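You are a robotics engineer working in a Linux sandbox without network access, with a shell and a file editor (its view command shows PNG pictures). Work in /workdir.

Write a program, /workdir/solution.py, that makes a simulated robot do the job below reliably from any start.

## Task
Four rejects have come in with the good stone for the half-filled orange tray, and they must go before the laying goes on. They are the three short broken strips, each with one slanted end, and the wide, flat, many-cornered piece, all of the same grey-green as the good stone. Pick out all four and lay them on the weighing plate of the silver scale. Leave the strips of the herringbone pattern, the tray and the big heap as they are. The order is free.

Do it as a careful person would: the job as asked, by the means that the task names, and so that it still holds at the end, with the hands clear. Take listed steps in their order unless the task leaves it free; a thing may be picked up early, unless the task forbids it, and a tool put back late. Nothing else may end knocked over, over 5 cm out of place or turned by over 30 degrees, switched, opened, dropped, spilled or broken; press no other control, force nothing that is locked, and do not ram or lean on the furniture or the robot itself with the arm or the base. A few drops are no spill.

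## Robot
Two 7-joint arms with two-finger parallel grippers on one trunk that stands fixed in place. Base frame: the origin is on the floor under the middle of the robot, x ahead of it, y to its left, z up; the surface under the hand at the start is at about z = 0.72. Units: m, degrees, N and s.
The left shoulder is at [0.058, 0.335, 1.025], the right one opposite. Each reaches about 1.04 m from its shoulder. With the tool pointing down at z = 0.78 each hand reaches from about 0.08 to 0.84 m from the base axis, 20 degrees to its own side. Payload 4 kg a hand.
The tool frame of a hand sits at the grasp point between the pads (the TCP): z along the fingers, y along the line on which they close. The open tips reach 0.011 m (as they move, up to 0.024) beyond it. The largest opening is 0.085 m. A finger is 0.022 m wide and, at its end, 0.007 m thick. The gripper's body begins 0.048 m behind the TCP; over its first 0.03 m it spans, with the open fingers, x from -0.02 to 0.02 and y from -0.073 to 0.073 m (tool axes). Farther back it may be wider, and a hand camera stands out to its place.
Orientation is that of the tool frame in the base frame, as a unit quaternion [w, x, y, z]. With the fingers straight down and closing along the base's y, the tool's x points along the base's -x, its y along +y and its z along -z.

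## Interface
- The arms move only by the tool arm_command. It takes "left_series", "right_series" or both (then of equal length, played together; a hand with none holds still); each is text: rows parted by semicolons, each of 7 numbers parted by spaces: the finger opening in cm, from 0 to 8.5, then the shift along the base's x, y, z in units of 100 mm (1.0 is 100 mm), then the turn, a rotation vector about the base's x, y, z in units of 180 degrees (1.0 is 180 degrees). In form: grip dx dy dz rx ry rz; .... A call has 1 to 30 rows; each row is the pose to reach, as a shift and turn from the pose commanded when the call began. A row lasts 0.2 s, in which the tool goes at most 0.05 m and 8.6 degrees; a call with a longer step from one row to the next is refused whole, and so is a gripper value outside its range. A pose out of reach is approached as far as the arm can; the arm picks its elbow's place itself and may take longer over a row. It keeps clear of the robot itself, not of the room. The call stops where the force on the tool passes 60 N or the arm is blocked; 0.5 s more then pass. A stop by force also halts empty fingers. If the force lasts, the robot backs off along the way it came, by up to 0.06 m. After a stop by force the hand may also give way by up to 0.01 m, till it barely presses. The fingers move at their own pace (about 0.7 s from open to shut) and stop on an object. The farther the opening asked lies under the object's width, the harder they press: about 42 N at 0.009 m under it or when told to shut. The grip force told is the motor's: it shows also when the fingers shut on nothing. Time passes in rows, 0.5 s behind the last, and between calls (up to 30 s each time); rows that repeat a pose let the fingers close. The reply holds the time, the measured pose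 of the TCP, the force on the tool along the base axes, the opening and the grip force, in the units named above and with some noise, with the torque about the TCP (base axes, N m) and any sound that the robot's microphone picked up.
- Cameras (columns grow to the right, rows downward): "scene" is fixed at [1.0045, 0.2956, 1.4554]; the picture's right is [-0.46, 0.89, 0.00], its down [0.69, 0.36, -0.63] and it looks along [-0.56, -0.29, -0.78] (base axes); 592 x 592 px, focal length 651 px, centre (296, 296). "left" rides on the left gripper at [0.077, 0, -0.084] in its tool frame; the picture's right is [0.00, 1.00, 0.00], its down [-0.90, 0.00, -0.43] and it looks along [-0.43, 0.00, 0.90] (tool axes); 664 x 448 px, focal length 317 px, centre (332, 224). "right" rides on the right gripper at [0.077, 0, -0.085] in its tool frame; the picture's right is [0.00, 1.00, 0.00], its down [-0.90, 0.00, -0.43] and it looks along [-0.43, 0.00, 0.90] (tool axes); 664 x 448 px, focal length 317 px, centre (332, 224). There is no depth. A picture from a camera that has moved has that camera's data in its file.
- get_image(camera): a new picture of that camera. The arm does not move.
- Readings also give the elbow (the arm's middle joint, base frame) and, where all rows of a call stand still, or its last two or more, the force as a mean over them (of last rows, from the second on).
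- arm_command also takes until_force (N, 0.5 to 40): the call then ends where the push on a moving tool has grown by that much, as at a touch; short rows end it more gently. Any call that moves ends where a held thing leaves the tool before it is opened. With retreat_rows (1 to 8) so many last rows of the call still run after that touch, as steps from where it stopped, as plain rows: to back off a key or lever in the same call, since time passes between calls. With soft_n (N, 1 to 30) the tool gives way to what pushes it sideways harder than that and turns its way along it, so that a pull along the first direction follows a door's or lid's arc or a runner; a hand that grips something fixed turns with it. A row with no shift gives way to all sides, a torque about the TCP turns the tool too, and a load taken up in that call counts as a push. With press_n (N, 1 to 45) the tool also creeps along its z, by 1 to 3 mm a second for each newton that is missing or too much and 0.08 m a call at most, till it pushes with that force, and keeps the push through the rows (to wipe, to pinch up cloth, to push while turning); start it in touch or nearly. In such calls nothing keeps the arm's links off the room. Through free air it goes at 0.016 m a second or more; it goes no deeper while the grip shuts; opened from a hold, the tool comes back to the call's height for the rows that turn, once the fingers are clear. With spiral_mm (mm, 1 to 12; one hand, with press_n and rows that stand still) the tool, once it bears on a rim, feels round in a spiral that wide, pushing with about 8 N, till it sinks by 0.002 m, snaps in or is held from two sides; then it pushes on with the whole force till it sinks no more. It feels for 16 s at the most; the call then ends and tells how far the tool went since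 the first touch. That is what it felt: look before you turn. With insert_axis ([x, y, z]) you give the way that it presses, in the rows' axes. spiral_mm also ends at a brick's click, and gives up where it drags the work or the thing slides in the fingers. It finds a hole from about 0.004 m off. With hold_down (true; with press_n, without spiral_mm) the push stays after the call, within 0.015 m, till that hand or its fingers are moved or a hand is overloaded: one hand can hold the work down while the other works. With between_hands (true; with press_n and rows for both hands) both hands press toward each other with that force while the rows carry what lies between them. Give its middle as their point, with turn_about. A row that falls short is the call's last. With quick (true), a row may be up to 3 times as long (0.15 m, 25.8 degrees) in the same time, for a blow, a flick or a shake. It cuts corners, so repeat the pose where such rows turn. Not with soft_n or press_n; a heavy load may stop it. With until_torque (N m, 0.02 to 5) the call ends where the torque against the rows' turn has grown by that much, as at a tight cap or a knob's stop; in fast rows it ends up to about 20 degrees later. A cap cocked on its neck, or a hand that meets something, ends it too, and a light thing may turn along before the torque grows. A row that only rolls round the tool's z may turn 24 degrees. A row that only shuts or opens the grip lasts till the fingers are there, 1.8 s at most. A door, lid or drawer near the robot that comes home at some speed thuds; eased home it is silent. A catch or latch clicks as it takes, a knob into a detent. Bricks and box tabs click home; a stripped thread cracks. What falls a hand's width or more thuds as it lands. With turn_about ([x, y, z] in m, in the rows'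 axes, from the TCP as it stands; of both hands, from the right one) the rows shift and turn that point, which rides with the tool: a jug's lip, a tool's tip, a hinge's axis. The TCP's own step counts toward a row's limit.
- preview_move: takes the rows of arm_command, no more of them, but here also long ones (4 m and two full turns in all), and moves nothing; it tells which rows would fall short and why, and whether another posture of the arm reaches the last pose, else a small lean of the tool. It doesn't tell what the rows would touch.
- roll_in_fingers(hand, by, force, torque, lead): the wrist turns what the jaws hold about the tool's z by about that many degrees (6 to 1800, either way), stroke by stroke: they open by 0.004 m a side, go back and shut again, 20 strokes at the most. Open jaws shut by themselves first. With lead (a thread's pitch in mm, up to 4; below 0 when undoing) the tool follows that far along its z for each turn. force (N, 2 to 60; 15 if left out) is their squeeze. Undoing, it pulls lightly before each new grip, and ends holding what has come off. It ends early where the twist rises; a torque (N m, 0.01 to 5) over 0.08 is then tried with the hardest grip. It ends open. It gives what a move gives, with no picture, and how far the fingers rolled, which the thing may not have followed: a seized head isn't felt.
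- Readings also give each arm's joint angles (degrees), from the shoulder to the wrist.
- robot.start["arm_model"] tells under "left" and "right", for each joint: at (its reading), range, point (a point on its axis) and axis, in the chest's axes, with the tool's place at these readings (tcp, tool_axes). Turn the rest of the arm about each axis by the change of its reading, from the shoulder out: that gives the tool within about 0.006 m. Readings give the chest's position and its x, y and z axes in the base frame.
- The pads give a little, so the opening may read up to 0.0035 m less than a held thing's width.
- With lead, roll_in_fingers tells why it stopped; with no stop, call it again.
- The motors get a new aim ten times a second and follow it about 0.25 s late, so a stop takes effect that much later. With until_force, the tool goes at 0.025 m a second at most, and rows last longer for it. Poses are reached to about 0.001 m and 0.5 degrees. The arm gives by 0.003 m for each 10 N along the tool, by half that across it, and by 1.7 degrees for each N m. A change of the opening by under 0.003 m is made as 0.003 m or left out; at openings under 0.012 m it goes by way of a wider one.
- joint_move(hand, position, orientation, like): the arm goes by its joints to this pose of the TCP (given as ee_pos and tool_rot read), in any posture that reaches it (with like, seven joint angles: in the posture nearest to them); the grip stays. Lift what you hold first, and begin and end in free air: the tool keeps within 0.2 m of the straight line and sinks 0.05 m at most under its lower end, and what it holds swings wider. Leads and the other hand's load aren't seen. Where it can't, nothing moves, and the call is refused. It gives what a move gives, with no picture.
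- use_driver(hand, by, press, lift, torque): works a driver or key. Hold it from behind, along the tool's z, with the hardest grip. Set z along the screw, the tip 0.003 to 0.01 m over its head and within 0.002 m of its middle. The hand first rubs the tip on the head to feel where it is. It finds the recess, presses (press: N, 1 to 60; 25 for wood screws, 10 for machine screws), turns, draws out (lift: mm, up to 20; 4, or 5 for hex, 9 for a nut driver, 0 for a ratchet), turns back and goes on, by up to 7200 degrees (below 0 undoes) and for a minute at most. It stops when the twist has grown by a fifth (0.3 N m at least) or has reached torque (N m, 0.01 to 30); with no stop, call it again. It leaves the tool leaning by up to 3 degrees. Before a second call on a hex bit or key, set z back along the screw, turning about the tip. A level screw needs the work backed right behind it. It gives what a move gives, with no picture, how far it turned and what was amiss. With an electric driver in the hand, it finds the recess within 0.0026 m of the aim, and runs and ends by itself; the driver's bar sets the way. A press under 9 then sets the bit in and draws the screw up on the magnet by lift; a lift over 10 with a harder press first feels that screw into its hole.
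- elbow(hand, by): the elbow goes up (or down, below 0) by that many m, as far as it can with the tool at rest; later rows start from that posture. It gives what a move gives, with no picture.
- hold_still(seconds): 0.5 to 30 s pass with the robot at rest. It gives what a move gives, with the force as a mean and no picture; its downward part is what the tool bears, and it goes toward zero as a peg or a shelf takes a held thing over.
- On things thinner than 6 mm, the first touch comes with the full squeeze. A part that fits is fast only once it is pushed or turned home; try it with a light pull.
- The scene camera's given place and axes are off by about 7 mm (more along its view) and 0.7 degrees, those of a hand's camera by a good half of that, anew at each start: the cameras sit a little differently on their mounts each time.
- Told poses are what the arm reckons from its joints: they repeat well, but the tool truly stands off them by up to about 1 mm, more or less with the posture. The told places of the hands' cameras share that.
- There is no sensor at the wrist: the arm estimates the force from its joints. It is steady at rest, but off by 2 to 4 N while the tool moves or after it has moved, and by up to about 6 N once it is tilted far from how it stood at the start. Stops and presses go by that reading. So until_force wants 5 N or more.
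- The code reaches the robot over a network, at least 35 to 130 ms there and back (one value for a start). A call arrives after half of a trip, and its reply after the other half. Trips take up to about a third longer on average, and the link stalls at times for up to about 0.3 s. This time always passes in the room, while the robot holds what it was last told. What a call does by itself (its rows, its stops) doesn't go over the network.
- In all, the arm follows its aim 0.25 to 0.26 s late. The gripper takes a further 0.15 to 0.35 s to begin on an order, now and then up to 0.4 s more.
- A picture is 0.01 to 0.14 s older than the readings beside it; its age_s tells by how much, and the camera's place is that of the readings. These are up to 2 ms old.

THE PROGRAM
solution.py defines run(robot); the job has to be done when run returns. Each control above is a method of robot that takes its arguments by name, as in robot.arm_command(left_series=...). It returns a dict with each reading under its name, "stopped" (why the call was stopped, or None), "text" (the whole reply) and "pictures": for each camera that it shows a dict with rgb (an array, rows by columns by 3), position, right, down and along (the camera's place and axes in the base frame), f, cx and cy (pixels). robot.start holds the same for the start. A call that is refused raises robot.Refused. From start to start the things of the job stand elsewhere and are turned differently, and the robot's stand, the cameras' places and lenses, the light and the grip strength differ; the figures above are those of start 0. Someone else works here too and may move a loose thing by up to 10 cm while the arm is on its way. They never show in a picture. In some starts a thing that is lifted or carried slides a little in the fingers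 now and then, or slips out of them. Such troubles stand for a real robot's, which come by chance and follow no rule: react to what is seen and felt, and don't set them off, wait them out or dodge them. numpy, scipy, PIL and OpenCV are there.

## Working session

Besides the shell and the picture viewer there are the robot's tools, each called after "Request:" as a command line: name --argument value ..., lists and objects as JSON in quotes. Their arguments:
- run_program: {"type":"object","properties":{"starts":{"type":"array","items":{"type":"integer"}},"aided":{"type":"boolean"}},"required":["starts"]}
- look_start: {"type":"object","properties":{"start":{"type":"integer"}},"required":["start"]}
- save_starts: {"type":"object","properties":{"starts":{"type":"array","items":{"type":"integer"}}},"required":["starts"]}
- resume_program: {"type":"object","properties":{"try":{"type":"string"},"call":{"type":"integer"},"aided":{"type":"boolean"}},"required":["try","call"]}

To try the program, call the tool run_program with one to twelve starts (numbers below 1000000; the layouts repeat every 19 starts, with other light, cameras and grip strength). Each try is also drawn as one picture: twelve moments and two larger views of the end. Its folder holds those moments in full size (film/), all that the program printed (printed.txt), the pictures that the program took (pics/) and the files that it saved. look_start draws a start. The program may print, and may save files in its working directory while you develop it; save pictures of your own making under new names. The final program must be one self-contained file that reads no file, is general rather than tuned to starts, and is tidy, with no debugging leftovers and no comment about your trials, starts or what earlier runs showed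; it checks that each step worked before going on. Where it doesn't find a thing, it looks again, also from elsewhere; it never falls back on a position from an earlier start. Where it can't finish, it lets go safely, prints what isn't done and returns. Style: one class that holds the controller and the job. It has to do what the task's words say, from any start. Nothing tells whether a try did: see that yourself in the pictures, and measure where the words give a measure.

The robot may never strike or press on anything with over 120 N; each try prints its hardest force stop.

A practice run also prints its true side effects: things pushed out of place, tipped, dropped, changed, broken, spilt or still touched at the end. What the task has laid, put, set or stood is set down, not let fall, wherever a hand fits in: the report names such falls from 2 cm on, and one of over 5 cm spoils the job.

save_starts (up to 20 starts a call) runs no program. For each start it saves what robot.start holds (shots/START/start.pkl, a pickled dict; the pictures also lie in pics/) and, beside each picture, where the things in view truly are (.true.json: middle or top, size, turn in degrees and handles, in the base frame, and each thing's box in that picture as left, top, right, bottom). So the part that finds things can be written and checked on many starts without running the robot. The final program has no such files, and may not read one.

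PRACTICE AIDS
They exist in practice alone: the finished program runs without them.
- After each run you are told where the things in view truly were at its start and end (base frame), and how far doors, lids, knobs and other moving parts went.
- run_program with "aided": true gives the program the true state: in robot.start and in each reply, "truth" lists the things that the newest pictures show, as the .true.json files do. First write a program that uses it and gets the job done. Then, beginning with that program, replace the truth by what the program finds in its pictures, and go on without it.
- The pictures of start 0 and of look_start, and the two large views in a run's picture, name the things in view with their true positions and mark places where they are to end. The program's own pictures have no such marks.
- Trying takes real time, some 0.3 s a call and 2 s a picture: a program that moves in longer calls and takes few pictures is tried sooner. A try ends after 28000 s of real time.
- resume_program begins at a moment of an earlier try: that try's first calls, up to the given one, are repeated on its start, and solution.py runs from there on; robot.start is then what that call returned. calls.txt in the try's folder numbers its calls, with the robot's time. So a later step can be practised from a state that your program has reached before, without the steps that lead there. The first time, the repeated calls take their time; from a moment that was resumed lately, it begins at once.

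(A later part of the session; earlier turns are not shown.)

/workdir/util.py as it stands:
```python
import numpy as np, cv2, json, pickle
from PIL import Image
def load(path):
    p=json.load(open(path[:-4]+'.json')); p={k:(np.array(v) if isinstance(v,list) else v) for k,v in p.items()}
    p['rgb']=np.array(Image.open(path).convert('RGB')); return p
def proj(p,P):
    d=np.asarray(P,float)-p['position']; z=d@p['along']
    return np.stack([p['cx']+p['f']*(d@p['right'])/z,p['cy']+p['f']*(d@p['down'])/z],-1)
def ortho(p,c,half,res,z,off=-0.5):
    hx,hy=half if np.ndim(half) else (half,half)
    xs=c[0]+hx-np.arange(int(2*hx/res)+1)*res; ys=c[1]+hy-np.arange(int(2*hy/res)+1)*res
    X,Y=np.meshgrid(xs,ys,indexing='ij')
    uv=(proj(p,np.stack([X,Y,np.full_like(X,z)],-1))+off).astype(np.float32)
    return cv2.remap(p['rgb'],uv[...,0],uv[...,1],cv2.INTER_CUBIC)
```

```bash
cd /workdir && cat pad_test.py && ls runs && ls runs/004_start1 runs/004_start1/pics | head -80 && ls shots/0 shots/0/pics
```

```text
from util import *
from scipy.spatial.transform import Rotation as Rot
src=open('ba_test.py').read(); exec(src[src.index('def corrected'):src.index('def rays')])
x=np.r_[np.array([2.2,-4.98,-12.15])/1000,np.radians([-0.52,0.05,0.29])]
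print(pickle.load(open('runs/002_start1/snap00.pkl','rb')).keys())
S=pickle.load(open('shots/1/start.pkl','rb'))
o=[]
for path,t,q,g in [('shots/1/pics/000_left.png',S['left_ee_pos'],S['left_tool_rot'],.0851),('runs/002_start1/pics/024_left.png',0,0,.0851),('runs/002_start1/pics/015_left.png',0,0,.030),('runs/002_start1/pics/018_left.png',0,0,.024)]:
    p=dict(S['pictures']['left']); p['rgb']=load(path)['rgb']; p=corrected(p,x)
    q=S['left_tool_rot'];R=Rot.from_quat([q[1],q[2],q[3],q[0]]).as_matrix(); t=np.array(S['left_ee_pos'])
    row=[]
    for sg in (1,-1):
        X,Z=np.meshgrid(np.arange(-200,201)*1e-4,np.arange(-300,301)*1e-4)
        P=np.stack([X,np.full_like(X,sg*g/2),Z],-1)@R.T+t
        uv=(proj(p,P)-0.5).astype(np.float32)
        im=cv2.remap(p['rgb'],uv[...,0],uv[...,1],cv2.INTER_CUBIC)
        im=(255*(im/255.)**0.6).astype(np.uint8)
        for k in range(0,601,100):
            im[k,::8]=(255,255,0)
        for k in range(0,401,100): im[::8,k]=(255,255,0)
        row.append(im)
    o.append(np.vstack(row))
Image.fromarray(np.hstack(o)).save('view/c.png')
002_start1
003_start1
003_start2
004_start1
004_start11
004_start14
004_start17
004_start3
004_start4
004_start7
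004_start9
005_start17
005_start7
006_start7
runs/004_start1:
calls.txt
film
film.png
log.pkl
pics
printed.txt
solution.py
start.pkl

runs/004_start1/pics:
000_left.json
000_left.png
000_right.json
000_right.png
000_scene.json
000_scene.png
005_left.json
005_left.png
008_left.json
008_left.png
010_left.json
010_left.png
012_left.json
012_left.png
015_left.json
015_left.png
017_left.json
017_left.png
019_left.json
019_left.png
029_left.json
029_left.png
036_left.json
036_left.png
039_left.json
039_left.png
048_left.json
048_left.png
056_left.json
056_left.png
058_left.json
058_left.png
067_left.json
067_left.png
075_left.json
075_left.png
079_right.json
079_right.png
088_right.json
088_right.png
095_right.json
095_right.png
shots/0:
pics
start.pkl

shots/0/pics:
000_left.json
000_left.png
000_left.true.json
000_right.json
000_right.png
000_right.true.json
000_scene.json
000_scene.png
000_scene.true.json
```

```bash
cd /workdir && python3 mont.py view/a.png 3 runs/004_start1/pics/{000_scene,000_left,000_right,005_left,008_left,010_left,012_left,015_left,017_left}.png && python3 mont.py view/b.png 3 runs/004_start1/pics/{019_left,029_left,036_left,039_left,048_left,058_left,075_left,079_right,095_right}.png
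```

```text
(no output)
```

View /workdir/view/a.png

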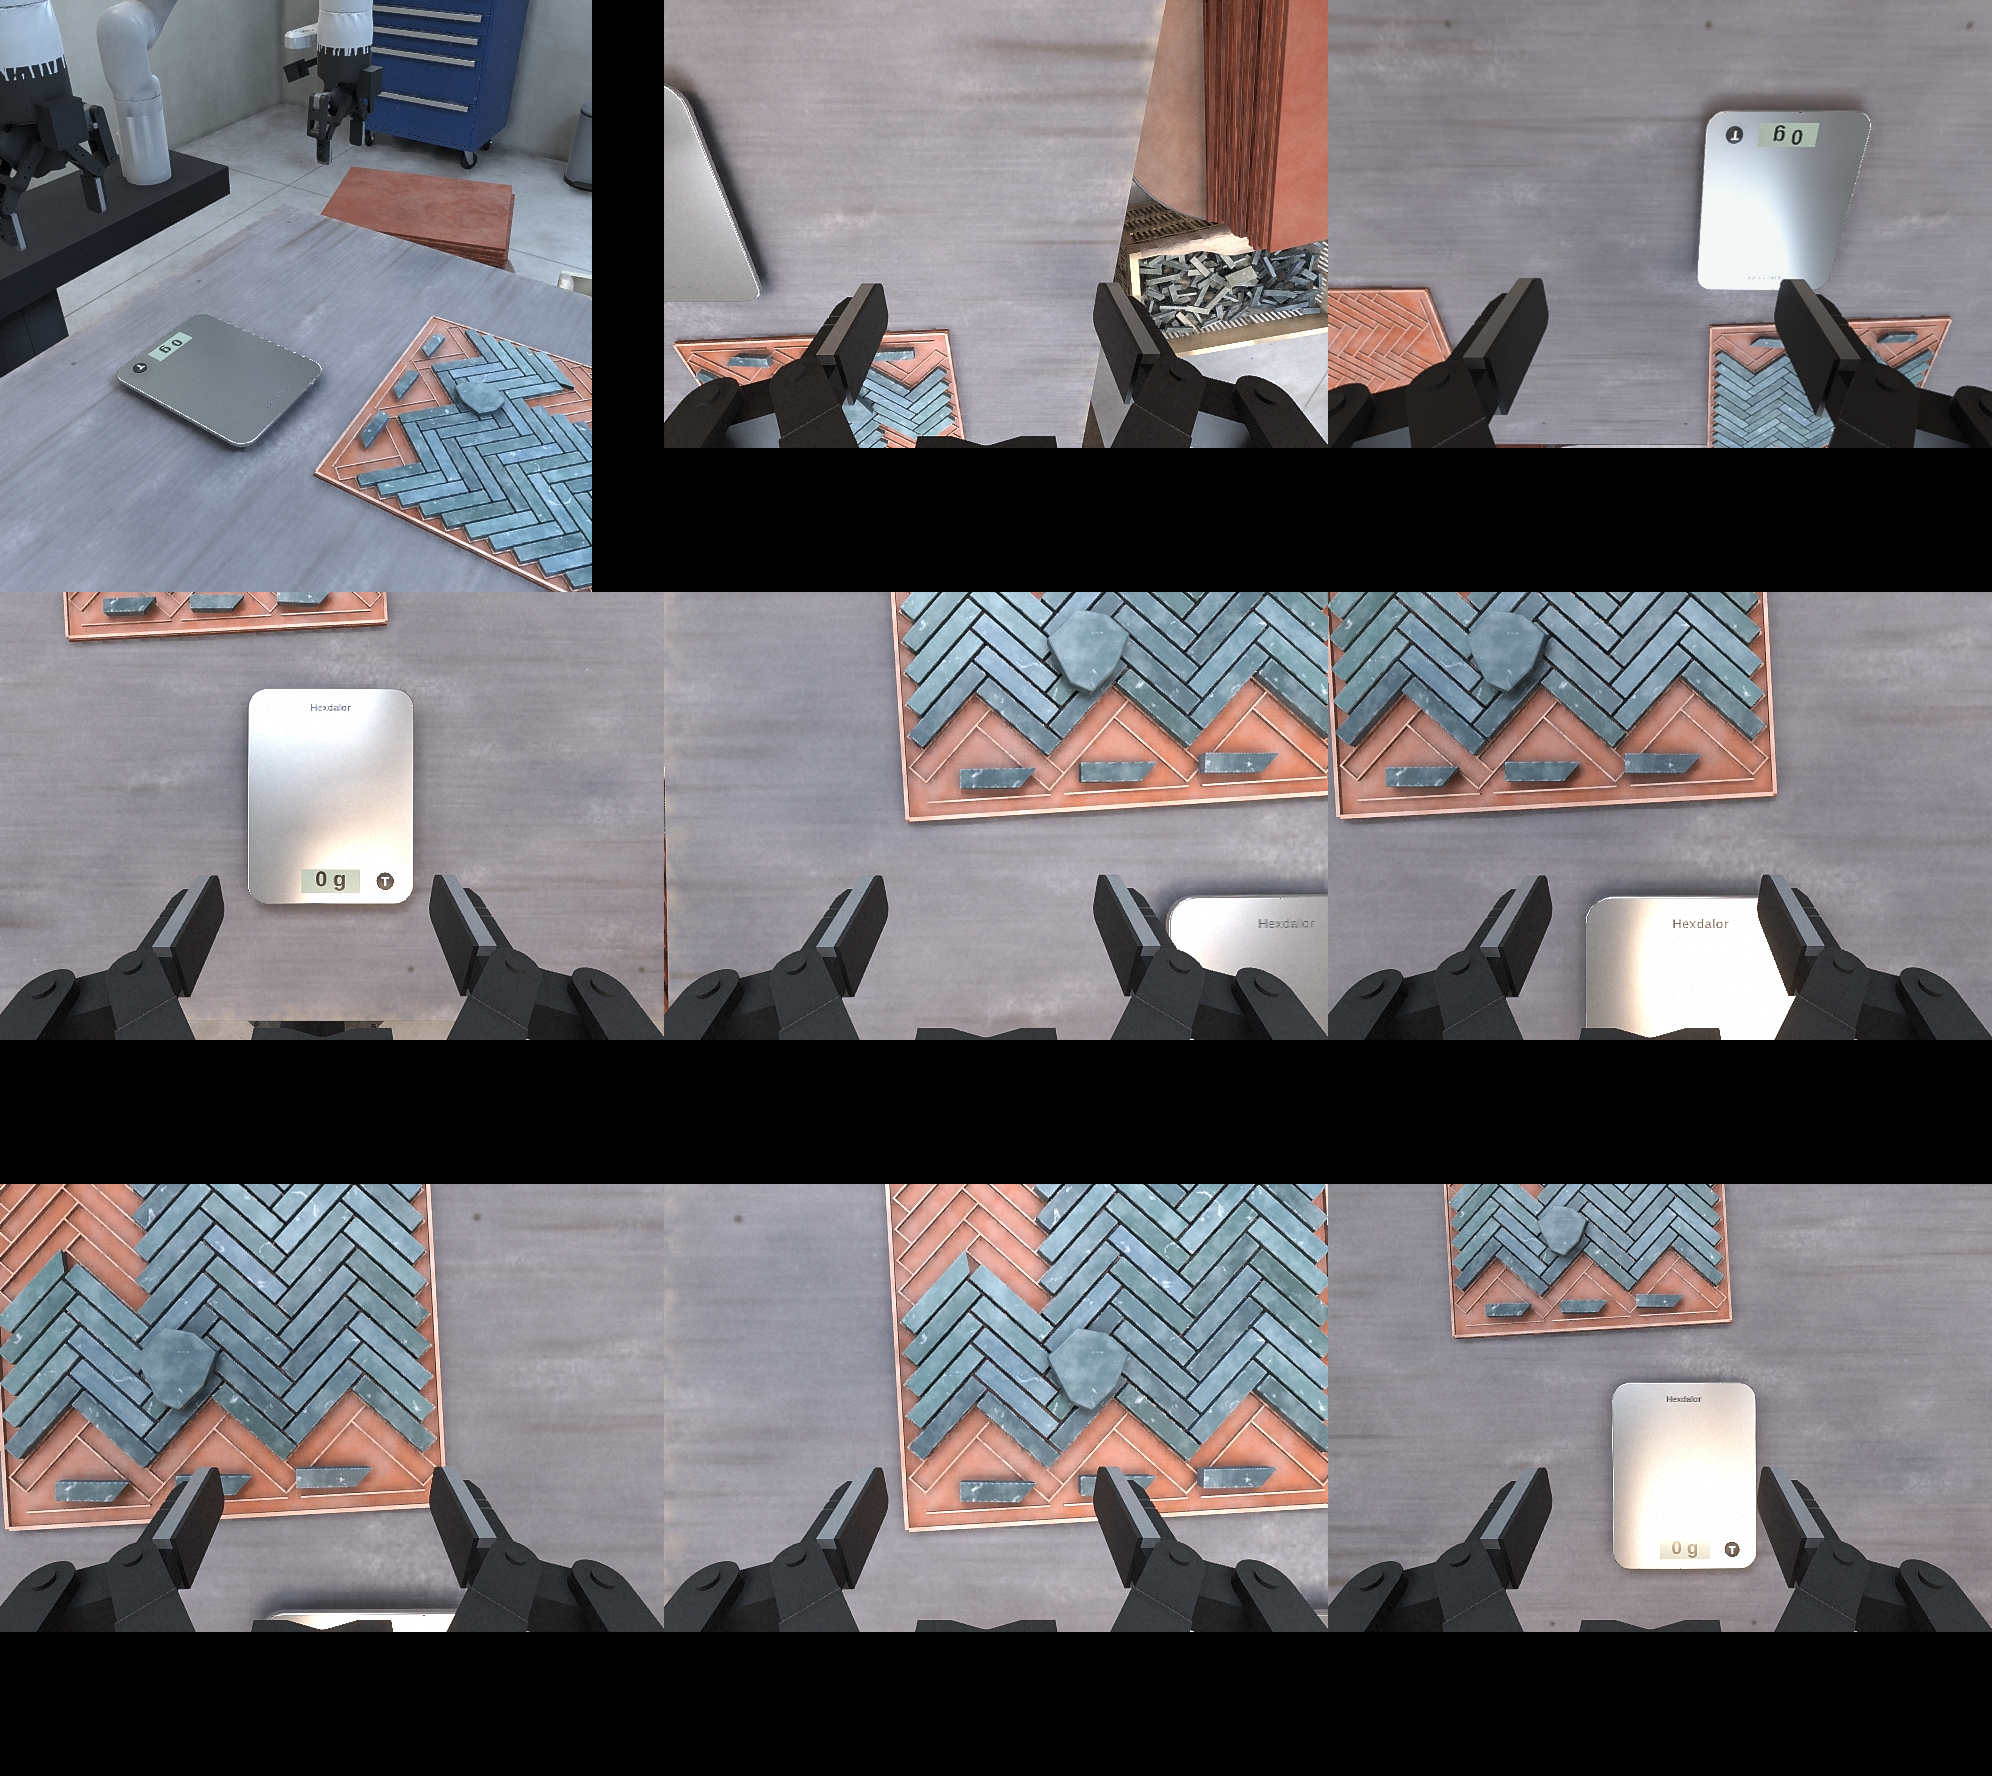

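View /workdir/view/b.png

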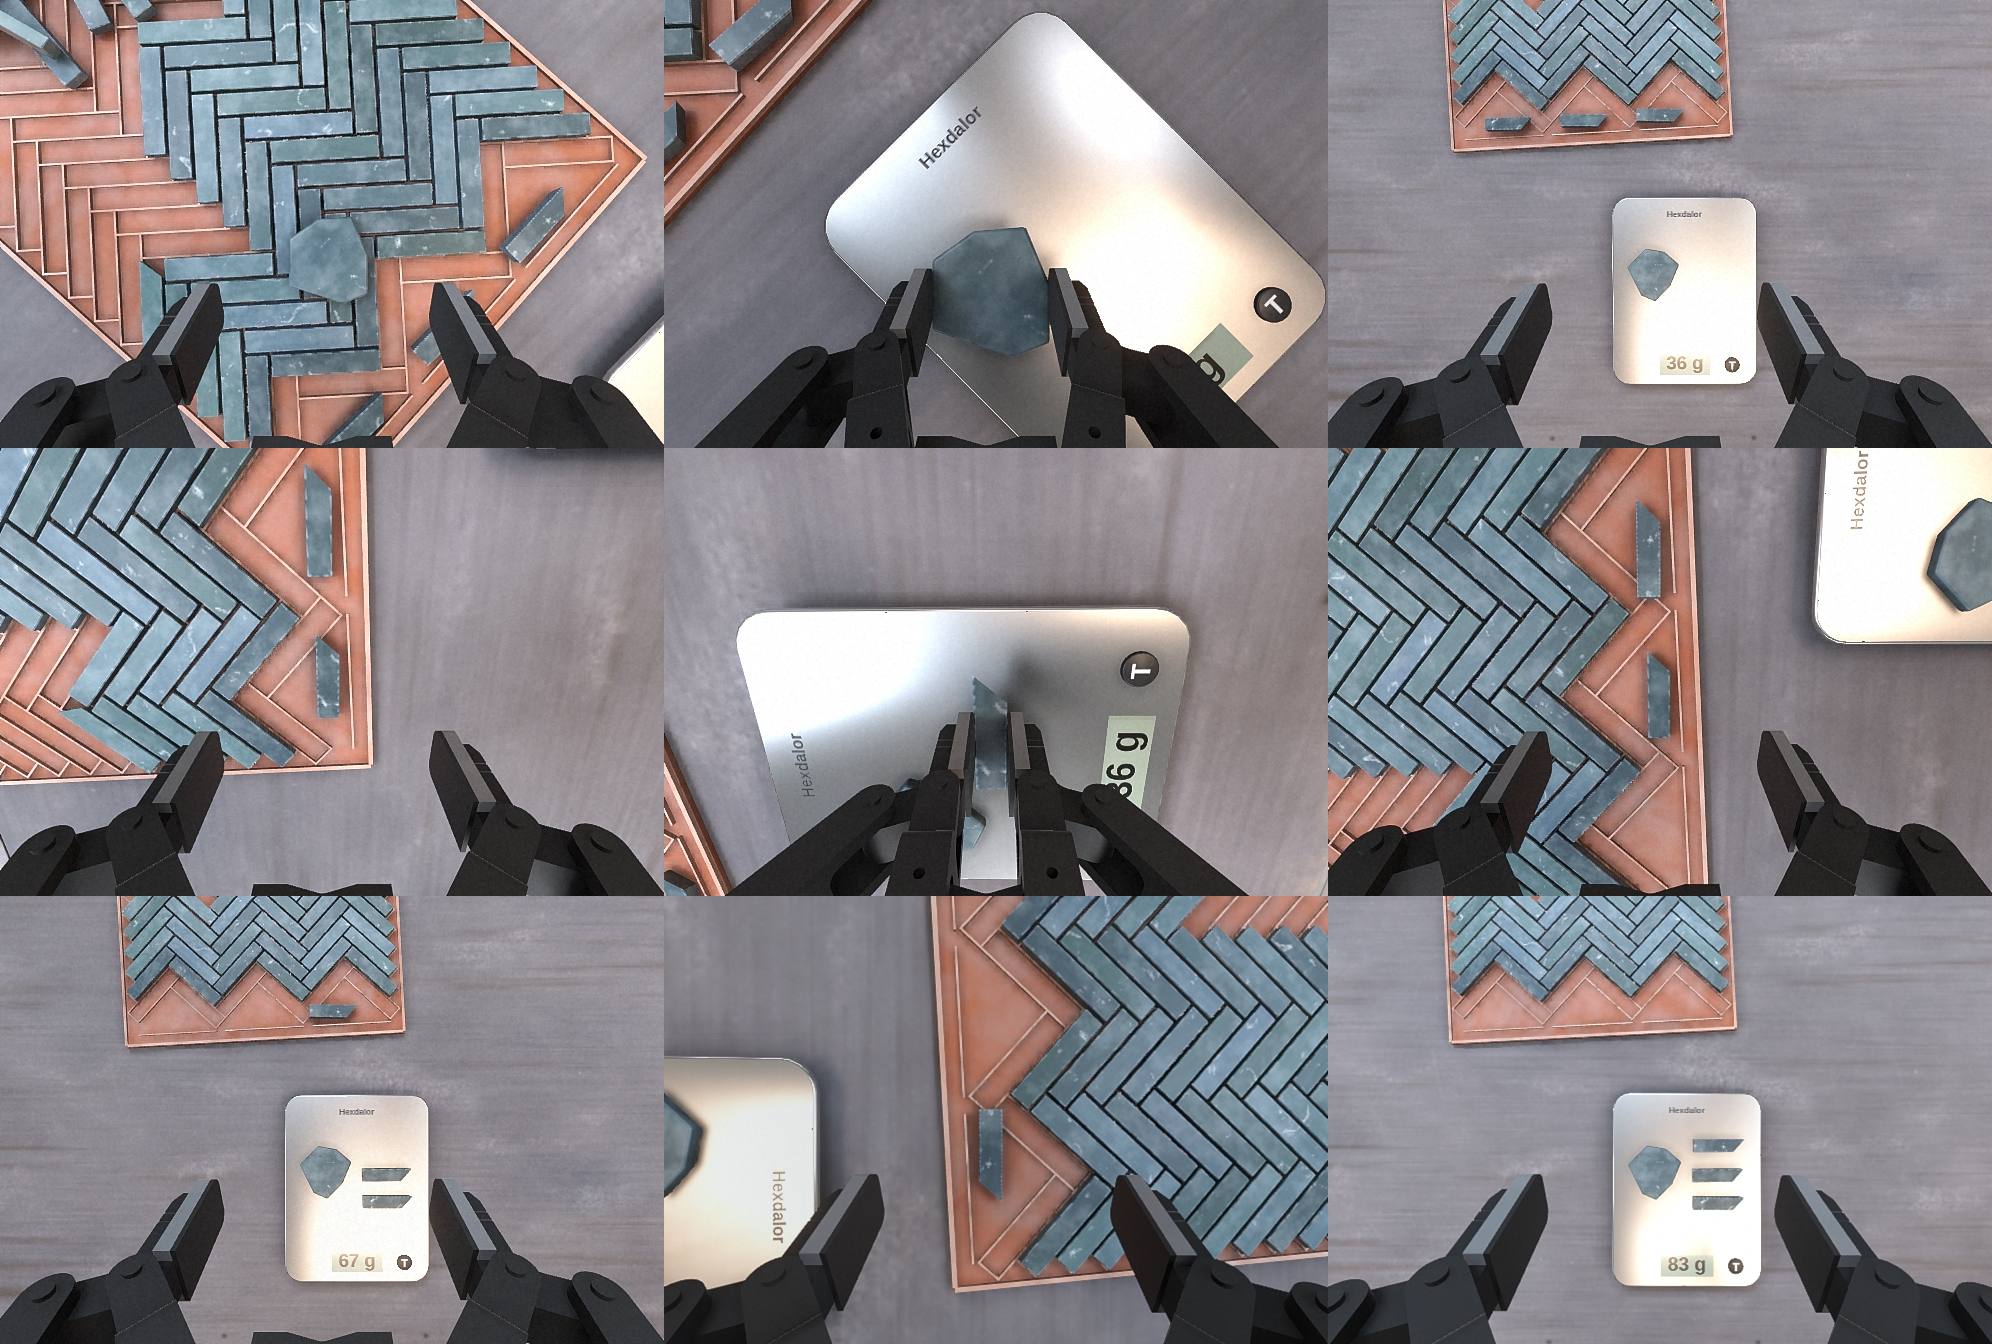

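```bash
cd /workdir && cat ba_test.py | head -60; python3 - <<'E'
from util import *
ims=[]
for f in ['runs/004_start1/pics/005_left.png','runs/004_start9/pics/005_left.png','runs/004_start14/pics/005_left.png','runs/004_start17/pics/005_left.png']:
    a=load(f)['rgb'][255:448,110:560]
    a=(255*(a/255.)**0.6).astype(np.uint8)
    ims.append(cv2.resize(a,None,fx=2.2,fy=2.2,interpolation=cv2.INTER_CUBIC))
Image.fromarray(np.vstack([np.hstack(ims[:2]),np.hstack(ims[2:])])).save('view/a.png')
E
cat runs/004_start1/pics/005_left.json; python3 -c "
import pickle
L=pickle.load(open('/workdir/runs/004_start1/log.pkl','rb'))
print([(l['tag'],l['cam']) for l in L]); print([t for t in L[1]['truth'] if 'broken' in t['name'] or 'scale' in t['name'] or 'tray' in t['name'] or 'chip' in t['name']]); print(L[1]['last'].keys())"
```

```text
from util import *
from scipy.spatial.transform import Rotation as Rot
from scipy.optimize import least_squares
import glob,sys,time
def corrected(p,x):
    A=np.array([p['right'],p['down'],p['along']]).T
    A=Rot.from_matrix(A).as_matrix()
    B=A@Rot.from_rotvec(x[3:6]).as_matrix()
    q=dict(p); q.update(position=p['position']+A@x[:3],right=B[:,0],down=B[:,1],along=B[:,2]); 
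    if len(x)>6: q['f']=p['f']*(1+x[6])
    return q
def rays(p,uv):
    d=((uv[:,0]-p['cx'])/p['f'])[:,None]*p['right']+((uv[:,1]-p['cy'])/p['f'])[:,None]*p['down']+p['along']
    return d/np.linalg.norm(d,axis=1,keepdims=True)
ps=[load(f'runs/002_start1/pics/{n}_left.png') for n in ['004','006','008','010','013','015','018']]
for p in ps:
    m=cv2.morphologyEx((p['rgb'].max(2)<75).astype(np.uint8),cv2.MORPH_OPEN,np.ones((11,11)))
    m=cv2.dilate(m,np.ones((25,25)))
    p['valid']=(1-m)*255
c=(0.85,0.06);half=(0.12,0.17);res=0.0007;z=0.732
x=np.zeros(6);x[2]=-0.01
def run(ps,x,R,nx=6):
    qs=[corrected(p,x) for p in ps]
    os_=[cv2.cvtColor(ortho(q,c,half,res,z),cv2.COLOR_RGB2GRAY) for q in qs]
    vs=[ortho({**q,'rgb':q['valid']},c,half,res,z)>250 for q in qs]
    W=10
    pts=cv2.goodFeaturesToTrack(os_[0],300,0.02,8,mask=cv2.erode(vs[0].astype(np.uint8),np.ones((2*W+1,2*W+1)),borderValue=0))[:,0].astype(int)
    UV=np.full((len(ps),len(pts),2),np.nan)
    for j,(u,v) in enumerate(pts):
        t=os_[0][v-W:v+W+1,u-W:u+W+1]
        for k in range(len(ps)):
            if min(u,v)<W+R or v+W+R>=os_[0].shape[0] or u+W+R>=os_[0].shape[1]: continue
            s=cv2.matchTemplate(os_[k][v-W-R:v+W+R+1,u-W-R:u+W+R+1],t,cv2.TM_CCOEFF_NORMED)
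            _,best,_,(a,b)=cv2.minMaxLoc(s)
            if best<0.8 or min(a,b)==0 or max(a,b)==2*R or not vs[k][v+b-R-W:v+b-R+W+1,u+a-R-W:u+a-R+W+1].all(): continue
            da=0.5*(s[b,a-1]-s[b,a+1])/(s[b,a-1]+s[b,a+1]-2*best); db=0.5*(s[b-1,a]-s[b+1,a])/(s[b-1,a]+s[b+1,a]-2*best)
            UV[k,j]=proj(qs[k],[c[0]+half[0]-(v+b+db-R)*res,c[1]+half[1]-(u+a+da-R)*res,z])
    ok=~np.isnan(UV[...,0]); keep=ok.sum(0)>=3; UV=np.nan_to_num(UV[:,keep]); ok=ok[:,keep]
    def tri(x):
        qs=[corrected(p,x) for p in ps]
        D=np.array([rays(q,uv) for q,uv in zip(qs,UV)]); O=np.array([q['position'] for q in qs])
        M=(np.eye(3)-D[...,None]*D[...,None,:])*ok[...,None,None]
        P=np.linalg.solve(M.sum(0),np.einsum('knij,kj->ni',M,O)[...,None])[...,0]
        return P,np.array([proj(q,P) for q in qs])-UV
    def f(x):
        P,r=tri(x); return np.r_[r[ok].ravel(),x[:3]/0.006,x[3:6]/0.01,(P[:,2]-0.732)/0.0007]
    s=least_squares(f,np.r_[x,np.zeros(nx-len(x))],loss='cauchy',f_scale=1.0,x_scale=0.005)
    P,r=tri(s.x)
    print(ok.sum(1),np.round(s.x[:3]*1000,2),np.round(np.degrees(s.x[3:6]),2),s.x[6:],'z',np.round(np.median(P[:,2]),4),'res',[np.round(np.median(r[k][ok[k]],0),2).tolist() for k in range(len(ps))],np.median(np.abs(r[ok])))
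    return s.x
for R in [14,8,5]: x=run(ps,x,R)
run(ps,x,5,7)
o=[]
for p in [ps[1],ps[2],ps[3],ps[5]]:
    im=ortho(corrected(p,x),(0.868,0.091),0.04,0.000125,0.740)
    for k in range(0,641,80):
        im[k,::8]=(255,255,0); im[::8,k]=(255,255,0)
    o.append(im)
Image.fromarray(np.vstack([np.hstack(o[:2]),np.hstack(o[2:])])).save('view/a.png')
o=[]
{"position": [0.5584, -0.0475, 1.05], "right": [0.0046, -1.0, 0.0011], "down": [-1.0, -0.0046, -0.0004], "along": [0.0004, -0.0011, -1.0], "f": 317.1, "cx": 332.0, "cy": 224.0, "age_s": 0.106}[('high', 'left'), ('survey', 'left'), ('survey', 'left'), ('survey', 'left'), ('survey', 'left'), ('over', 'left'), ('hover', 'left'), ('carry', 'left'), ('over', 'left'), ('hover', 'left'), ('carry', 'left'), ('over', 'left'), ('hover', 'left'), ('carry', 'left'), ('over', 'left'), ('hover', 'right'), ('carry', 'right'), ('over', 'right')]
[{'name': 'broken stone strip', 'centre': [0.778, 0.158, 0.729], 'size': [0.057, 0.014, 0.008], 'yaw': -90.0, 'tilt': 3, 'foot_top_z': [0.724, 0.735]}, {'name': 'bench scale pan', 'top': [0.598, -0.05, 0.738], 'size': [0.146, 0.14], 'yaw': -90.0}, {'name': 'broken stone strip', 'centre': [0.782, 0.067, 0.728], 'size': [0.057, 0.014, 0.008], 'yaw': -90.0, 'tilt': 0, 'foot_top_z': [0.724, 0.732]}, {'name': 'broken stone strip', 'centre': [0.788, -0.023, 0.729], 'size': [0.057, 0.014, 0.008], 'yaw': -90.0, 'tilt': 5, 'foot_top_z': [0.723, 0.735]}, {'name': 'broken stone piece', 'centre': [0.868, 0.091, 0.736], 'size': [0.059, 0.06, 0.008], 'yaw': -90.0, 'tilt': 0, 'foot_top_z': [0.732, 0.74]}]
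dict_keys(['stopped', 'text', 'clock', 'left_ee_pos', 'left_tool_rot', 'left_force', 'left_moment', 'left_finger_gap', 'left_gripper_force', 'left_joint angles', 'left_elbow', 'right_ee_pos', 'right_tool_rot', 'right_force', 'right_moment', 'right_finger_gap', 'right_gripper_force', 'right_joint angles', 'right_elbow', "left joints allow a turn about the tool's z of", 'chest position', 'chest axes'])
```

View /workdir/view/a.png

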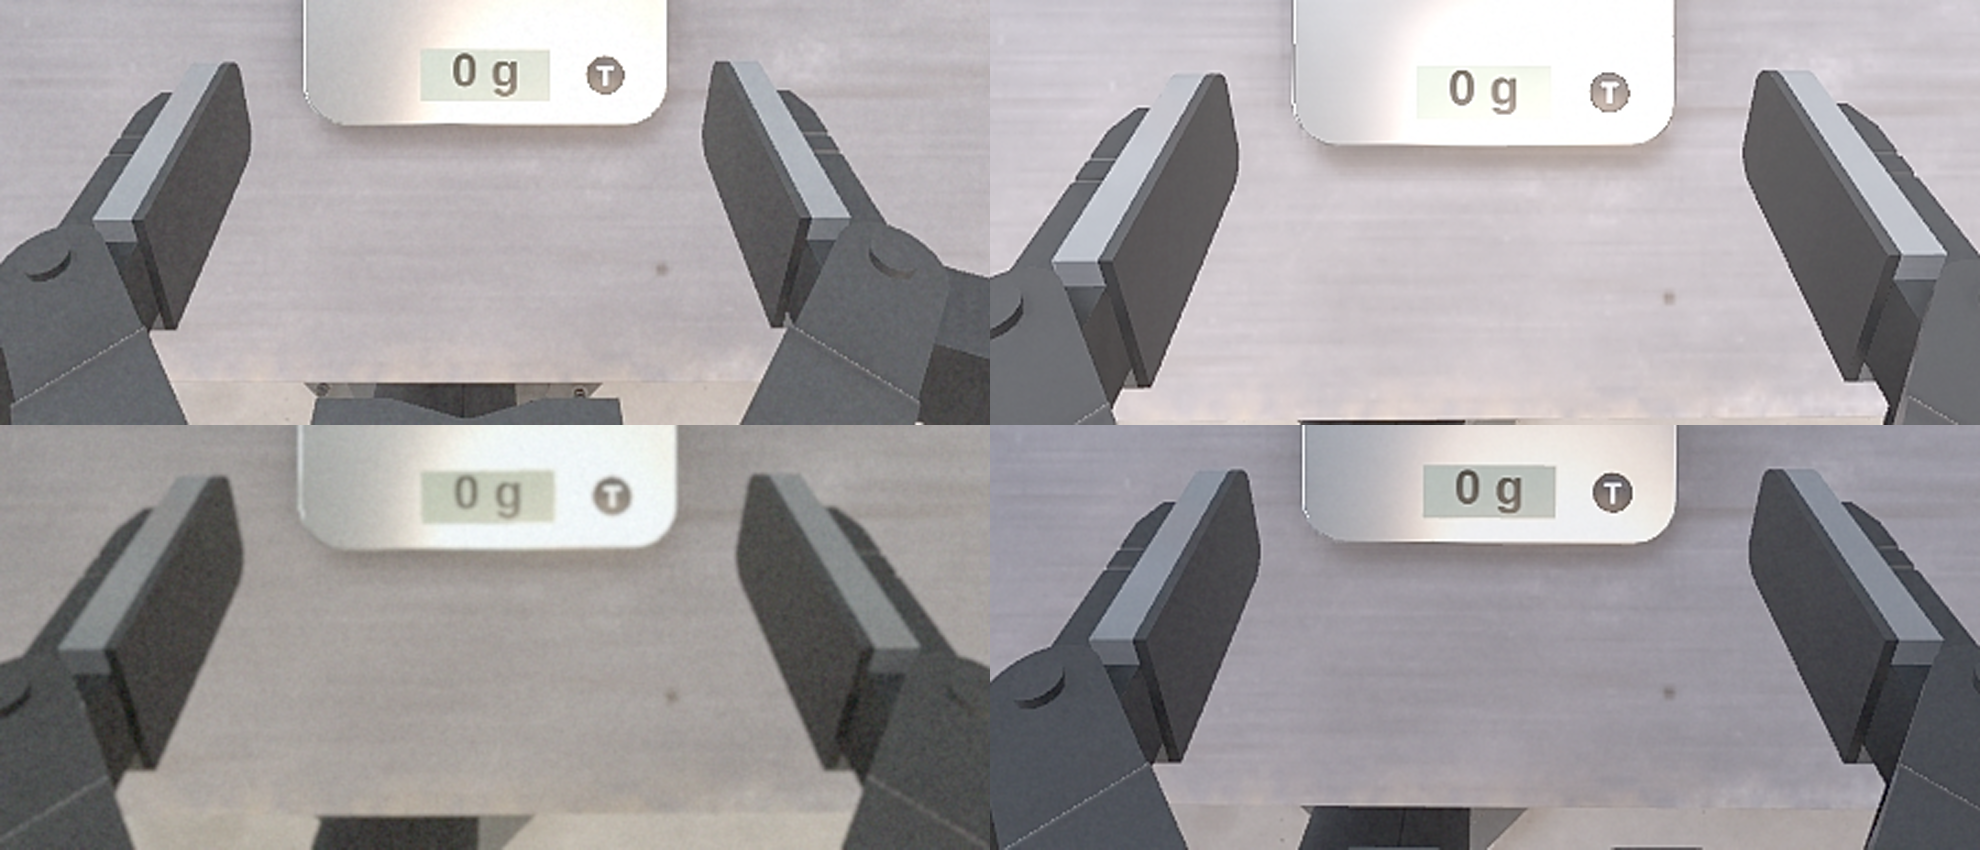

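```bash
cd /workdir && cat > cal_test.py <<'E'
from util import *
from scipy.spatial.transform import Rotation as Rot
from scipy.optimize import least_squares, minimize
from scipy.ndimage import map_coordinates
import glob,sys,time
def corrected(p,x):
    A=np.array([p['right'],p['down'],p['along']]).T
    A=Rot.from_matrix(A).as_matrix()
    B=A@Rot.from_rotvec(x[3:6]).as_matrix()
    q=dict(p); q.update(position=p['position']+A@x[:3],right=B[:,0],down=B[:,1],along=B[:,2]); return q
def runpics(d):
    L=pickle.load(open(d+'/log.pkl','rb')); fs=[f for f in sorted(glob.glob(d+'/pics/*.png')) if not f.split('/')[-1].startswith('000')]
    out=[]
    for l,f in zip(L,fs):
        p=load(f); p.update(tag=l['tag'],cam=l['cam'],truth=l['truth'],last=l['last'],file=f); out.append(p)
    return out
def tool(p):
    h=p['cam']; q=p['last'][h+'_tool_rot']; return np.array(p['last'][h+'_ee_pos']),Rot.from_quat([q[1],q[2],q[3],q[0]]),p['last'][h+'_finger_gap']
def pad_edges(g):
    P=[];N=[]
    for s in (1,-1):
        for z in np.linspace(-0.022,0.004,14): P.append([-0.011,s*g/2,z]); N.append([-1,0,0])
        for x in np.linspace(-0.005,0.005,14): P.append([x,s*g/2,0.011]); N.append([0,0,1])
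    return np.array(P),np.array(N,float)
def samp(im,uv): return map_coordinates(im,[uv[...,1]-0.5,uv[...,0]-0.5],order=1,mode='nearest')
def finger_cal(p):
    t,R,g=tool(p); P,N=pad_edges(g); A=R.apply(P)+t; B=R.apply(P+N*1e-4)+t
    gray=np.sqrt(p['rgb'].astype(np.float32).mean(2))
    def score(d,im,w):
        q=dict(p); q['position']=p['position']+(d@np.array([p['right'],p['down'],p['along']]))[...,None,:]
        a=proj(q,A); b=proj(q,B); tn=np.gradient(a.reshape(*a.shape[:-2],4,14,2),axis=-2).reshape(a.shape)
        n=tn[...,::-1]*[1,-1]; n*=np.sign(((b-a)*n).sum(-1,keepdims=True)); n/=np.linalg.norm(n,axis=-1,keepdims=True)
        return (samp(im,a+w*n)-samp(im,a-w*n)).mean(-1)
    d=np.zeros(3)
    for step,n,s in [(0.0015,10,2.5),(0.0005,5,1.2),(0.0001,7,1.0)]:
        G=np.stack(np.meshgrid(*[np.arange(-n,n+1)*step]*3),-1).reshape(-1,3)+d
        S=score(G,cv2.GaussianBlur(gray,(0,0),s),s); d=G[S.argmax()]
    return d,S.max()
def ref_cal(ps,x0):
    data=[]
    for p in ps:
        A=[];N=[]
        for t in p['truth']:
            if t['name']=='stone strip' and t.get('tilt',0)==0 and abs(t['centre'][2]-0.728)<0.0006:
                a=np.radians(t['yaw']); u=np.array([np.cos(a),np.sin(a),0]); v=np.array([-u[1],u[0],0]); c=np.r_[t['centre'][:2],0.732]
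                for s in (1,-1):
                    for k in np.linspace(-0.03,0.03,7): A.append(c+k*u+s*0.007*v); N.append(s*v)
        if len(A)<50: continue
        A=np.array(A);N=np.array(N); uv=proj(corrected(p,x0),A); ok=(uv[:,0]>10)&(uv[:,0]<654)&(uv[:,1]>10)&(uv[:,1]<265)
        data.append((p,A[ok],N[ok],p['rgb'].astype(np.float32).mean(2)))
    x=x0.copy(); sc=np.r_[[0.001]*3,[0.004]*3]
    for s in (2,0.8):
        ims=[cv2.GaussianBlur(d[3],(0,0),s) for d in data]
        def f(y):
            tot=0
            for (p,A,N,_),im in zip(data,ims):
                q=corrected(p,y*sc); tot+=(samp(im,proj(q,A+N*0.0007))-samp(im,proj(q,A-N*0.0007))).sum()
            return tot/1000
        x=minimize(f,x/sc,method='Powell',options=dict(xtol=1e-2,ftol=1e-6)).x*sc
    return x
if __name__=='__main__':
    res={}
    for d in sorted(glob.glob('runs/00[34]_*')):
        try: ps=runpics(d)
        except Exception as e: print(d,e); continue
        if len(ps)<6: continue
        L=[p for p in ps if p['cam']=='left' and p['tag'] in('survey','hover')][:7]
        fc=[finger_cal(p) for p in [ps[0]]+L[:2]]
        x=ref_cal(L,np.r_[fc[0][0],0,0,0]); res[d]=x
        print(d,[np.round(f[0]*1000,1).tolist() for f in fc],'ref',np.round(x[:3]*1000,1),np.round(np.degrees(x[3:]),2),ps[0]['f'])
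        t,R,g=tool(L[0]); 
        a=corrected(L[0],np.r_[fc[0][0],0,0,0]); b=corrected(L[0],x)
        P=t+R.apply([0,0,0.01]); da=(P-a['position']); 
        loc=np.array([da@a['right'],da@a['down'],da@a['along']]); Pb=b['position']+loc@np.array([b['right'],b['down'],b['along']])
        print('    error at tcp (tool axes, mm)',np.round(R.inv().apply(P-Pb)*1000,1))
    pickle.dump(res,open('refcal.pkl','wb'))
E
time python3 cal_test.py; python3 -c "
import pickle,collections
L=pickle.load(open('/workdir/runs/004_start1/log.pkl','rb'))
print(collections.Counter(t['name'] for t in L[3]['truth']))"
```

```text
runs/003_start1 [[2.7, -2.2, -10.5], [4.6, -2.6, -10.7], [2.7, -2.9, -10.5]] ref [  2.7  -2.2 -10.5] [0. 0. 0.] 317.1
    error at tcp (tool axes, mm) [0. 0. 0.]
runs/003_start2 [[-1.5, 2.5, 0.6], [-0.5, 2.5, 0.2], [-1.2, 2.7, 0.5]] ref [-1.5  2.5  0.6] [0. 0. 0.] 317.1
    error at tcp (tool axes, mm) [0. 0. 0.]
runs/004_start1 [[3.8, -1.9, -10.8], [4.7, -2.3, -10.5], [3.0, -2.6, -10.6]] ref [  3.8  -1.9 -10.8] [0. 0. 0.] 317.1
    error at tcp (tool axes, mm) [0. 0. 0.]
runs/004_start11 [[4.7, 0.6, 4.5], [6.3, 0.9, 4.6], [4.7, 0.3, 4.2]] ref [4.7 0.6 4.5] [0. 0. 0.] 317.1
    error at tcp (tool axes, mm) [0. 0. 0.]
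runs/004_start14 [[0.2, 2.2, 1.1], [1.4, 1.9, 1.1], [0.5, 2.4, 1.5]] ref [0.2 2.2 1.1] [0. 0. 0.] 317.1
    error at tcp (tool axes, mm) [0. 0. 0.]
runs/004_start17 [[-4.8, 2.8, -0.4], [-4.4, 3.1, 0.1], [-4.9, 2.7, -0.4]] ref [-4.8  2.8 -0.4] [0. 0. 0.] 317.1
    error at tcp (tool axes, mm) [0. 0. 0.]
runs/004_start3 [Errno 2] No such file or directory: 'runs/004_start3/log.pkl'
runs/004_start4 [[-0.9, 0.3, -5.9], [-0.4, 0.7, -5.4], [-0.5, 0.5, -5.2]] ref [-0.9  0.3 -5.9] [0. 0. 0.] 317.1
    error at tcp (tool axes, mm) [0. 0. 0.]
runs/004_start7 [[1.2, 0.0, 0.0], [2.3, 0.7, 0.6], [1.6, 1.2, 0.7]] ref [1.2 0.  0. ] [0. 0. 0.] 317.1
    error at tcp (tool axes, mm) [0. 0. 0.]
runs/004_start9 [[-3.5, -2.5, 3.9], [-2.5, -2.1, 3.5], [-3.3, -2.1, 3.7]] ref [-3.5 -2.5  3.9] [0. 0. 0.] 317.1
    error at tcp (tool axes, mm) [0. 0. 0.]
Counter({'laid stone strip': 11, 'broken stone strip': 3, 'bench scale pan': 1, 'broken stone piece': 1})
real	0m7.230s
user	0m6.695s
sys	0m0.346s
```

```bash
cd /workdir && python3 - <<'E'
import re
s=open('cal_test.py').read()
s=s.replace("t['name']=='stone strip'","t['name']=='laid stone strip'").replace("if len(A)<50","if len(A)<20")
s=s.replace("""    h=p['cam']; q=p['last'][h+'_tool_rot']; return np.array(p['last'][h+'_ee_pos']),Rot.from_quat([q[1],q[2],q[3],q[0]]),p['last'][h+'_finger_gap']""",
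"""    h=p['cam']; S=p['start']; q=S[h+'_tool_rot']; R0=Rot.from_quat([q[1],q[2],q[3],q[0]]); c=S['pictures'][h]
    ax=lambda c:Rot.from_matrix(np.array([c['right'],c['down'],c['along']]).T)
    R=ax(p)*ax(c).inv()*R0
    return p['position']-R.apply(R0.inv().apply(np.array(c['position'])-S[h+'_ee_pos'])),R,p['last'][h+'_finger_gap']""")
s=s.replace("    out=[]\n","    out=[]; S=pickle.load(open(d+'/start.pkl','rb'))\n").replace("file=f)","file=f,start=S)")
open('cal_test.py','w').write(s)
E
time python3 cal_test.py; python3 -c "
import pickle,collections,glob,numpy as np
from scipy.spatial.transform import Rotation as Rot
for n in range(6):
  S=pickle.load(open(f'/workdir/shots/{n}/start.pkl','rb'))
  for h in ('left','right'):
    q=S[h+'_tool_rot']; R0=Rot.from_quat([q[1],q[2],q[3],q[0]]); c=S['pictures'][h]
    print(n,h,np.round(R0.inv().apply(np.array(c['position'])-S[h+'_ee_pos']),4),np.round(R0.inv().apply(c['along']),3),c['f'])
"
```

```text
runs/003_start1 [[0.9, -3.1, -10.4], [0.9, -3.1, -10.4], [0.9, -3.1, -10.4]] ref [  4.3  -2.5 -10.9] [-0.2  -0.12  0.06] 317.1
    error at tcp (tool axes, mm) [ 0.7 -3.1  1. ]
runs/003_start2 [[-2.6, 4.5, 1.1], [-2.6, 4.5, 0.9], [-2.6, 4.5, 0.9]] ref [ 0.5  5.3 -1.6] [-0.12  0.4  -0.07] 317.1
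    error at tcp (tool axes, mm) [-0.2 -4.   3. ]
runs/004_start1 [[0.9, -3.1, -10.4], [0.9, -3.1, -10.4], [0.9, -3.1, -10.2]] ref [  3.2  -7.4 -11.8] [-1.3   0.13  0.39] 317.1
    error at tcp (tool axes, mm) [-2.2 -2.4  1.3]
runs/004_start11 [[2.8, -0.3, 4.5], [2.8, -0.3, 4.5], [2.8, -0.3, 4.5]] ref [ 4.3 -4.6  2.2] [-1.48  0.23  0.26] 317.1
    error at tcp (tool axes, mm) [-2.6 -1.8  2.2]
runs/004_start14 [[-0.9, 0.8, 1.1], [-0.9, 0.8, 1.1], [-0.9, 1.0, 1.1]] ref [ 0.3 -0.1  0.7] [-0.39 -0.15  0.57] 317.1
    error at tcp (tool axes, mm) [-0.3 -0.6  0.5]
runs/004_start17 [[-4.4, 1.2, -0.5], [-4.4, 1.2, -0.5], [-4.4, 1.3, -0.5]] ref [1.1 1.6 1.1] [-0.18 -1.43  0.38] 317.1
    error at tcp (tool axes, mm) [ 1.4 -2.3 -1.1]
runs/004_start3 [Errno 2] No such file or directory: 'runs/004_start3/log.pkl'
runs/004_start4 [[0.4, 3.8, -4.6], [0.4, 3.8, -4.6], [0.4, 3.8, -4.5]] ref [-3.9  2.9 -6. ] [ 0.37  0.95 -0.06] 317.1
    error at tcp (tool axes, mm) [-2.1  2.2  0.4]
runs/004_start7 [[3.9, -0.5, 0.2], [3.8, -0.5, 0.4], [3.8, -0.4, 0.3]] ref [ 4.2  4.2 -0. ] [ 1.29 -0.67 -0.32] 317.1
    error at tcp (tool axes, mm) [2.  0.9 0.6]
runs/004_start9 [[-1.1, -0.8, 4.0], [-1.1, -0.8, 4.0], [-1.2, -0.8, 4.1]] ref [-4.   7.6  7.8] [3.23 0.19 0.09] 317.1
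    error at tcp (tool axes, mm) [ 4.   2.6 -4. ]
0 left [ 0.076  0.    -0.084] [-0.431  0.     0.902] 317.1
0 right [ 0.0762 -0.0003 -0.0838] [-0.43   0.     0.903] 317.1
1 left [ 0.076   0.0012 -0.0839] [-0.431  0.     0.903] 317.1
1 right [ 0.0761  0.0006 -0.083 ] [-0.431 -0.001  0.902] 317.1
2 left [ 0.0774  0.0005 -0.0842] [-0.429  0.001  0.903] 317.1
2 right [ 0.0771  0.0004 -0.0835] [-0.43   0.001  0.903] 317.1
3 left [ 0.0771  0.0012 -0.084 ] [-0.432  0.002  0.902] 317.1
3 right [ 0.0767  0.0002 -0.0834] [-0.432  0.001  0.902] 317.1
4 left [ 0.0785 -0.0004 -0.0838] [-0.431  0.001  0.903] 317.1
4 right [ 0.0778  0.0003 -0.083 ] [-0.431  0.     0.903] 317.1
5 left [ 0.0781  0.0002 -0.0839] [-0.429 -0.001  0.903] 317.1
5 right [ 0.0771  0.0005 -0.0835] [-0.428 -0.002  0.904] 317.1
real	0m24.652s
user	0m24.382s
sys	0m0.219s
```

```bash
cd /workdir && python3 - <<'E'
from cal_test import *
for d in ['runs/004_start1','runs/004_start9']:
  ps=runpics(d); S=ps[0]['start']
  for h in ('left','right'):
    q=S[h+'_tool_rot']; R0=Rot.from_quat([q[1],q[2],q[3],q[0]]); c=S['pictures'][h]
    print('start',h,np.round(R0.inv().apply(np.array(c['position'])-S[h+'_ee_pos'])*1000,1),np.round(np.array(c['position'])-S[h+'_ee_pos']-R0.apply([0.077,0,-0.084]),4)*1000)
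  for p in ps:
    h=p['cam']; q=p['last'][h+'_tool_rot']; R=Rot.from_quat([q[1],q[2],q[3],q[0]]); t=np.array(p['last'][h+'_ee_pos'])
    A=Rot.from_matrix(np.array([p['right'],p['down'],p['along']]).T)
    print(p['tag'],h,np.round(R.inv().apply(p['position']-t)*1000,1),'base',np.round((p['position']-t-R.apply([0.077,0,-0.084]))*1000,1),np.round((R.inv()*A).as_euler('xyz',degrees=True),2))
E
grep -n "" runs/004_start1/calls.txt | head -20 | cut -c1-200
```

```text
start left [ 76.    1.2 -83.9] [ 1.   1.2 -0.1]
start right [ 76.1   0.6 -83. ] [ 0.9  0.6 -1. ]
high left [ 77.1  -1.6 -82.8] base [ 0.7  1.6 -1.1] [-2.563e+01  2.000e-02  9.007e+01]
survey left [ 76.7  -2.3 -83.4] base [-0.   2.3 -0.6] [-25.5   -0.13  90.03]
survey left [ 76.3  -1.  -83.4] base [-0.4  1.  -0.8] [-2.547e+01  7.000e-02  9.000e+01]
survey left [ 77.   -2.3 -83. ] base [ 0.4  2.3 -0.9] [-25.46   0.    89.95]
survey left [ 76.6  -1.3 -83.5] base [-0.2  1.3 -0.6] [-2.538e+01 -7.000e-02  8.998e+01]
over left [ 76.6  -0.7 -83.5] base [-0.1  0.7 -0.7] [-2.543e+01  5.000e-02  9.007e+01]
hover left [ 75.4  -1.1 -83.2] base [-0.   1.5 -1.4] [-2.555e+01  5.000e-02  9.001e+01]
carry left [ 76.2  -1.6 -84. ] base [ 0.7  1.7 -0.3] [-2.551e+01 -3.000e-02  8.996e+01]
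over left [ 77.4  -0.7 -84.9] base [-0.   0.7  1. ] [-2.524e+01 -5.000e-02  9.008e+01]
hover left [ 75.4  -0.7 -84.2] base [0.7 1.6 0. ] [-25.45  -0.11  90.06]
carry left [ 75.4  -0.6 -83.9] base [ 0.7  1.5 -0.3] [-2.546e+01 -5.000e-02  9.005e+01]
over left [ 76.5  -1.4 -84. ] base [-0.4  1.4 -0.2] [-2.544e+01  3.000e-02  8.990e+01]
hover left [ 75.2  -0.5 -83.9] base [ 0.6  1.7 -0.6] [-2.558e+01 -1.000e-02  9.002e+01]
carry left [ 74.8  -0.4 -84. ] base [ 0.5  2.1 -0.6] [-25.45   0.    90.  ]
over left [ 76.6  -1.2 -84.2] base [-0.5  1.2  0. ] [-2.541e+01  7.000e-02  9.012e+01]
hover right [ 76.5   0.7 -83.1] base [ 0.8 -0.1 -0.9] [-2.544e+01  5.000e-02  9.010e+01]
carry right [ 76.5   0.5 -82.9] base [ 0.6  0.  -1.1] [-2.548e+01 -2.000e-02  9.000e+01]
over right [ 77.   -0.4 -83. ] base [ 0.5  0.4 -0.9] [-2.551e+01 -1.000e-02  9.009e+01]
start left [ 77.3  -1.2 -84. ] [-0.3 -1.2  0. ]
start right [ 77.3  -0.3 -83.4] [-0.3 -0.3 -0.6]
high left [ 75.8   1.2 -84.4] base [-1.2 -1.2 -0.1] [-2.555e+01  4.000e-02  9.003e+01]
survey left [ 76.    0.  -83.9] base [-0.8 -0.  -0.5] [-2.555e+01 -1.000e-02  8.990e+01]
survey left [ 76.1   1.1 -84.1] base [-0.8 -1.1 -0.3] [-2.554e+01 -2.000e-02  9.006e+01]
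survey left [ 75.9   1.1 -83.9] base [-0.9 -1.1 -0.5] [-2.552e+01  2.000e-02  8.999e+01]
survey left [ 76.1   1.  -84. ] base [-0.9 -1.  -0.4] [-2.564e+01  1.000e-02  8.997e+01]
over left [ 76.2   1.2 -84.4] base [-0.9 -1.2  0. ] [-25.55  -0.    89.96]
hover left [ 77.2   1.  -84. ] base [-0.5 -0.9  0. ] [-2.555e+01  1.000e-02  8.989e+01]
carry left [ 77.2   1.1 -83.7] base [-0.5 -1.  -0.2] [-25.46   0.14  89.97]
over left [ 76.5   1.6 -84.6] base [-0.7 -1.6  0.3] [-2.548e+01  5.000e-02  8.997e+01]
hover left [ 78.1   0.7 -84. ] base [-0.7 -1.1 -0. ] [-25.49   0.11  89.93]
carry left [ 77.9   0.4 -84.2] base [-0.4 -0.9  0.2] [-25.42  -0.    89.9 ]
over left [ 76.3   1.2 -84.5] base [-0.9 -1.2  0.2] [-25.45  -0.09  89.97]
hover left [ 78.1   0.2 -83.6] base [-0.2 -1.1 -0.3] [-25.52   0.13  89.91]
carry left [ 77.5   0.5 -84. ] base [-0.5 -0.5 -0. ] [-2.541e+01  4.000e-02  8.994e+01]
over left [ 75.9   1.  -84.3] base [-1.1 -1.  -0.3] [-25.52  -0.09  89.97]
hover right [ 76.7  -0.6 -83.2] base [-0.6 -0.2 -0.8] [-2.559e+01 -9.000e-02  9.001e+01]
carry right [ 76.8   0.  -83.7] base [ 0.  -0.2 -0.3] [-25.46  -0.24  89.98]
over right [ 75.7  -0.1 -84.1] base [-1.3  0.1 -0.5] [-2.549e+01 -3.000e-02  9.001e+01]
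1:1 2.4 s arm_command
2:2 6.0 s arm_command
3:3 9.4 s arm_command
4:4 9.5 s get_image
5:5 11.8 s arm_command
6:6 11.9 s get_image
7:7 13.5 s arm_command
8:8 13.6 s get_image
9:9 14.9 s arm_command
10:10 15.0 s get_image
11:11 17.4 s arm_command
12:12 17.6 s get_image
13:13 19.8 s arm_command
14:14 19.9 s get_image
15:15 22.3 s arm_command
16:16 22.5 s get_image
17:17 24.7 s arm_command
18:18 25.9 s arm_command
19:19 28.9 s arm_command
20:20 30.3 s arm_command
```

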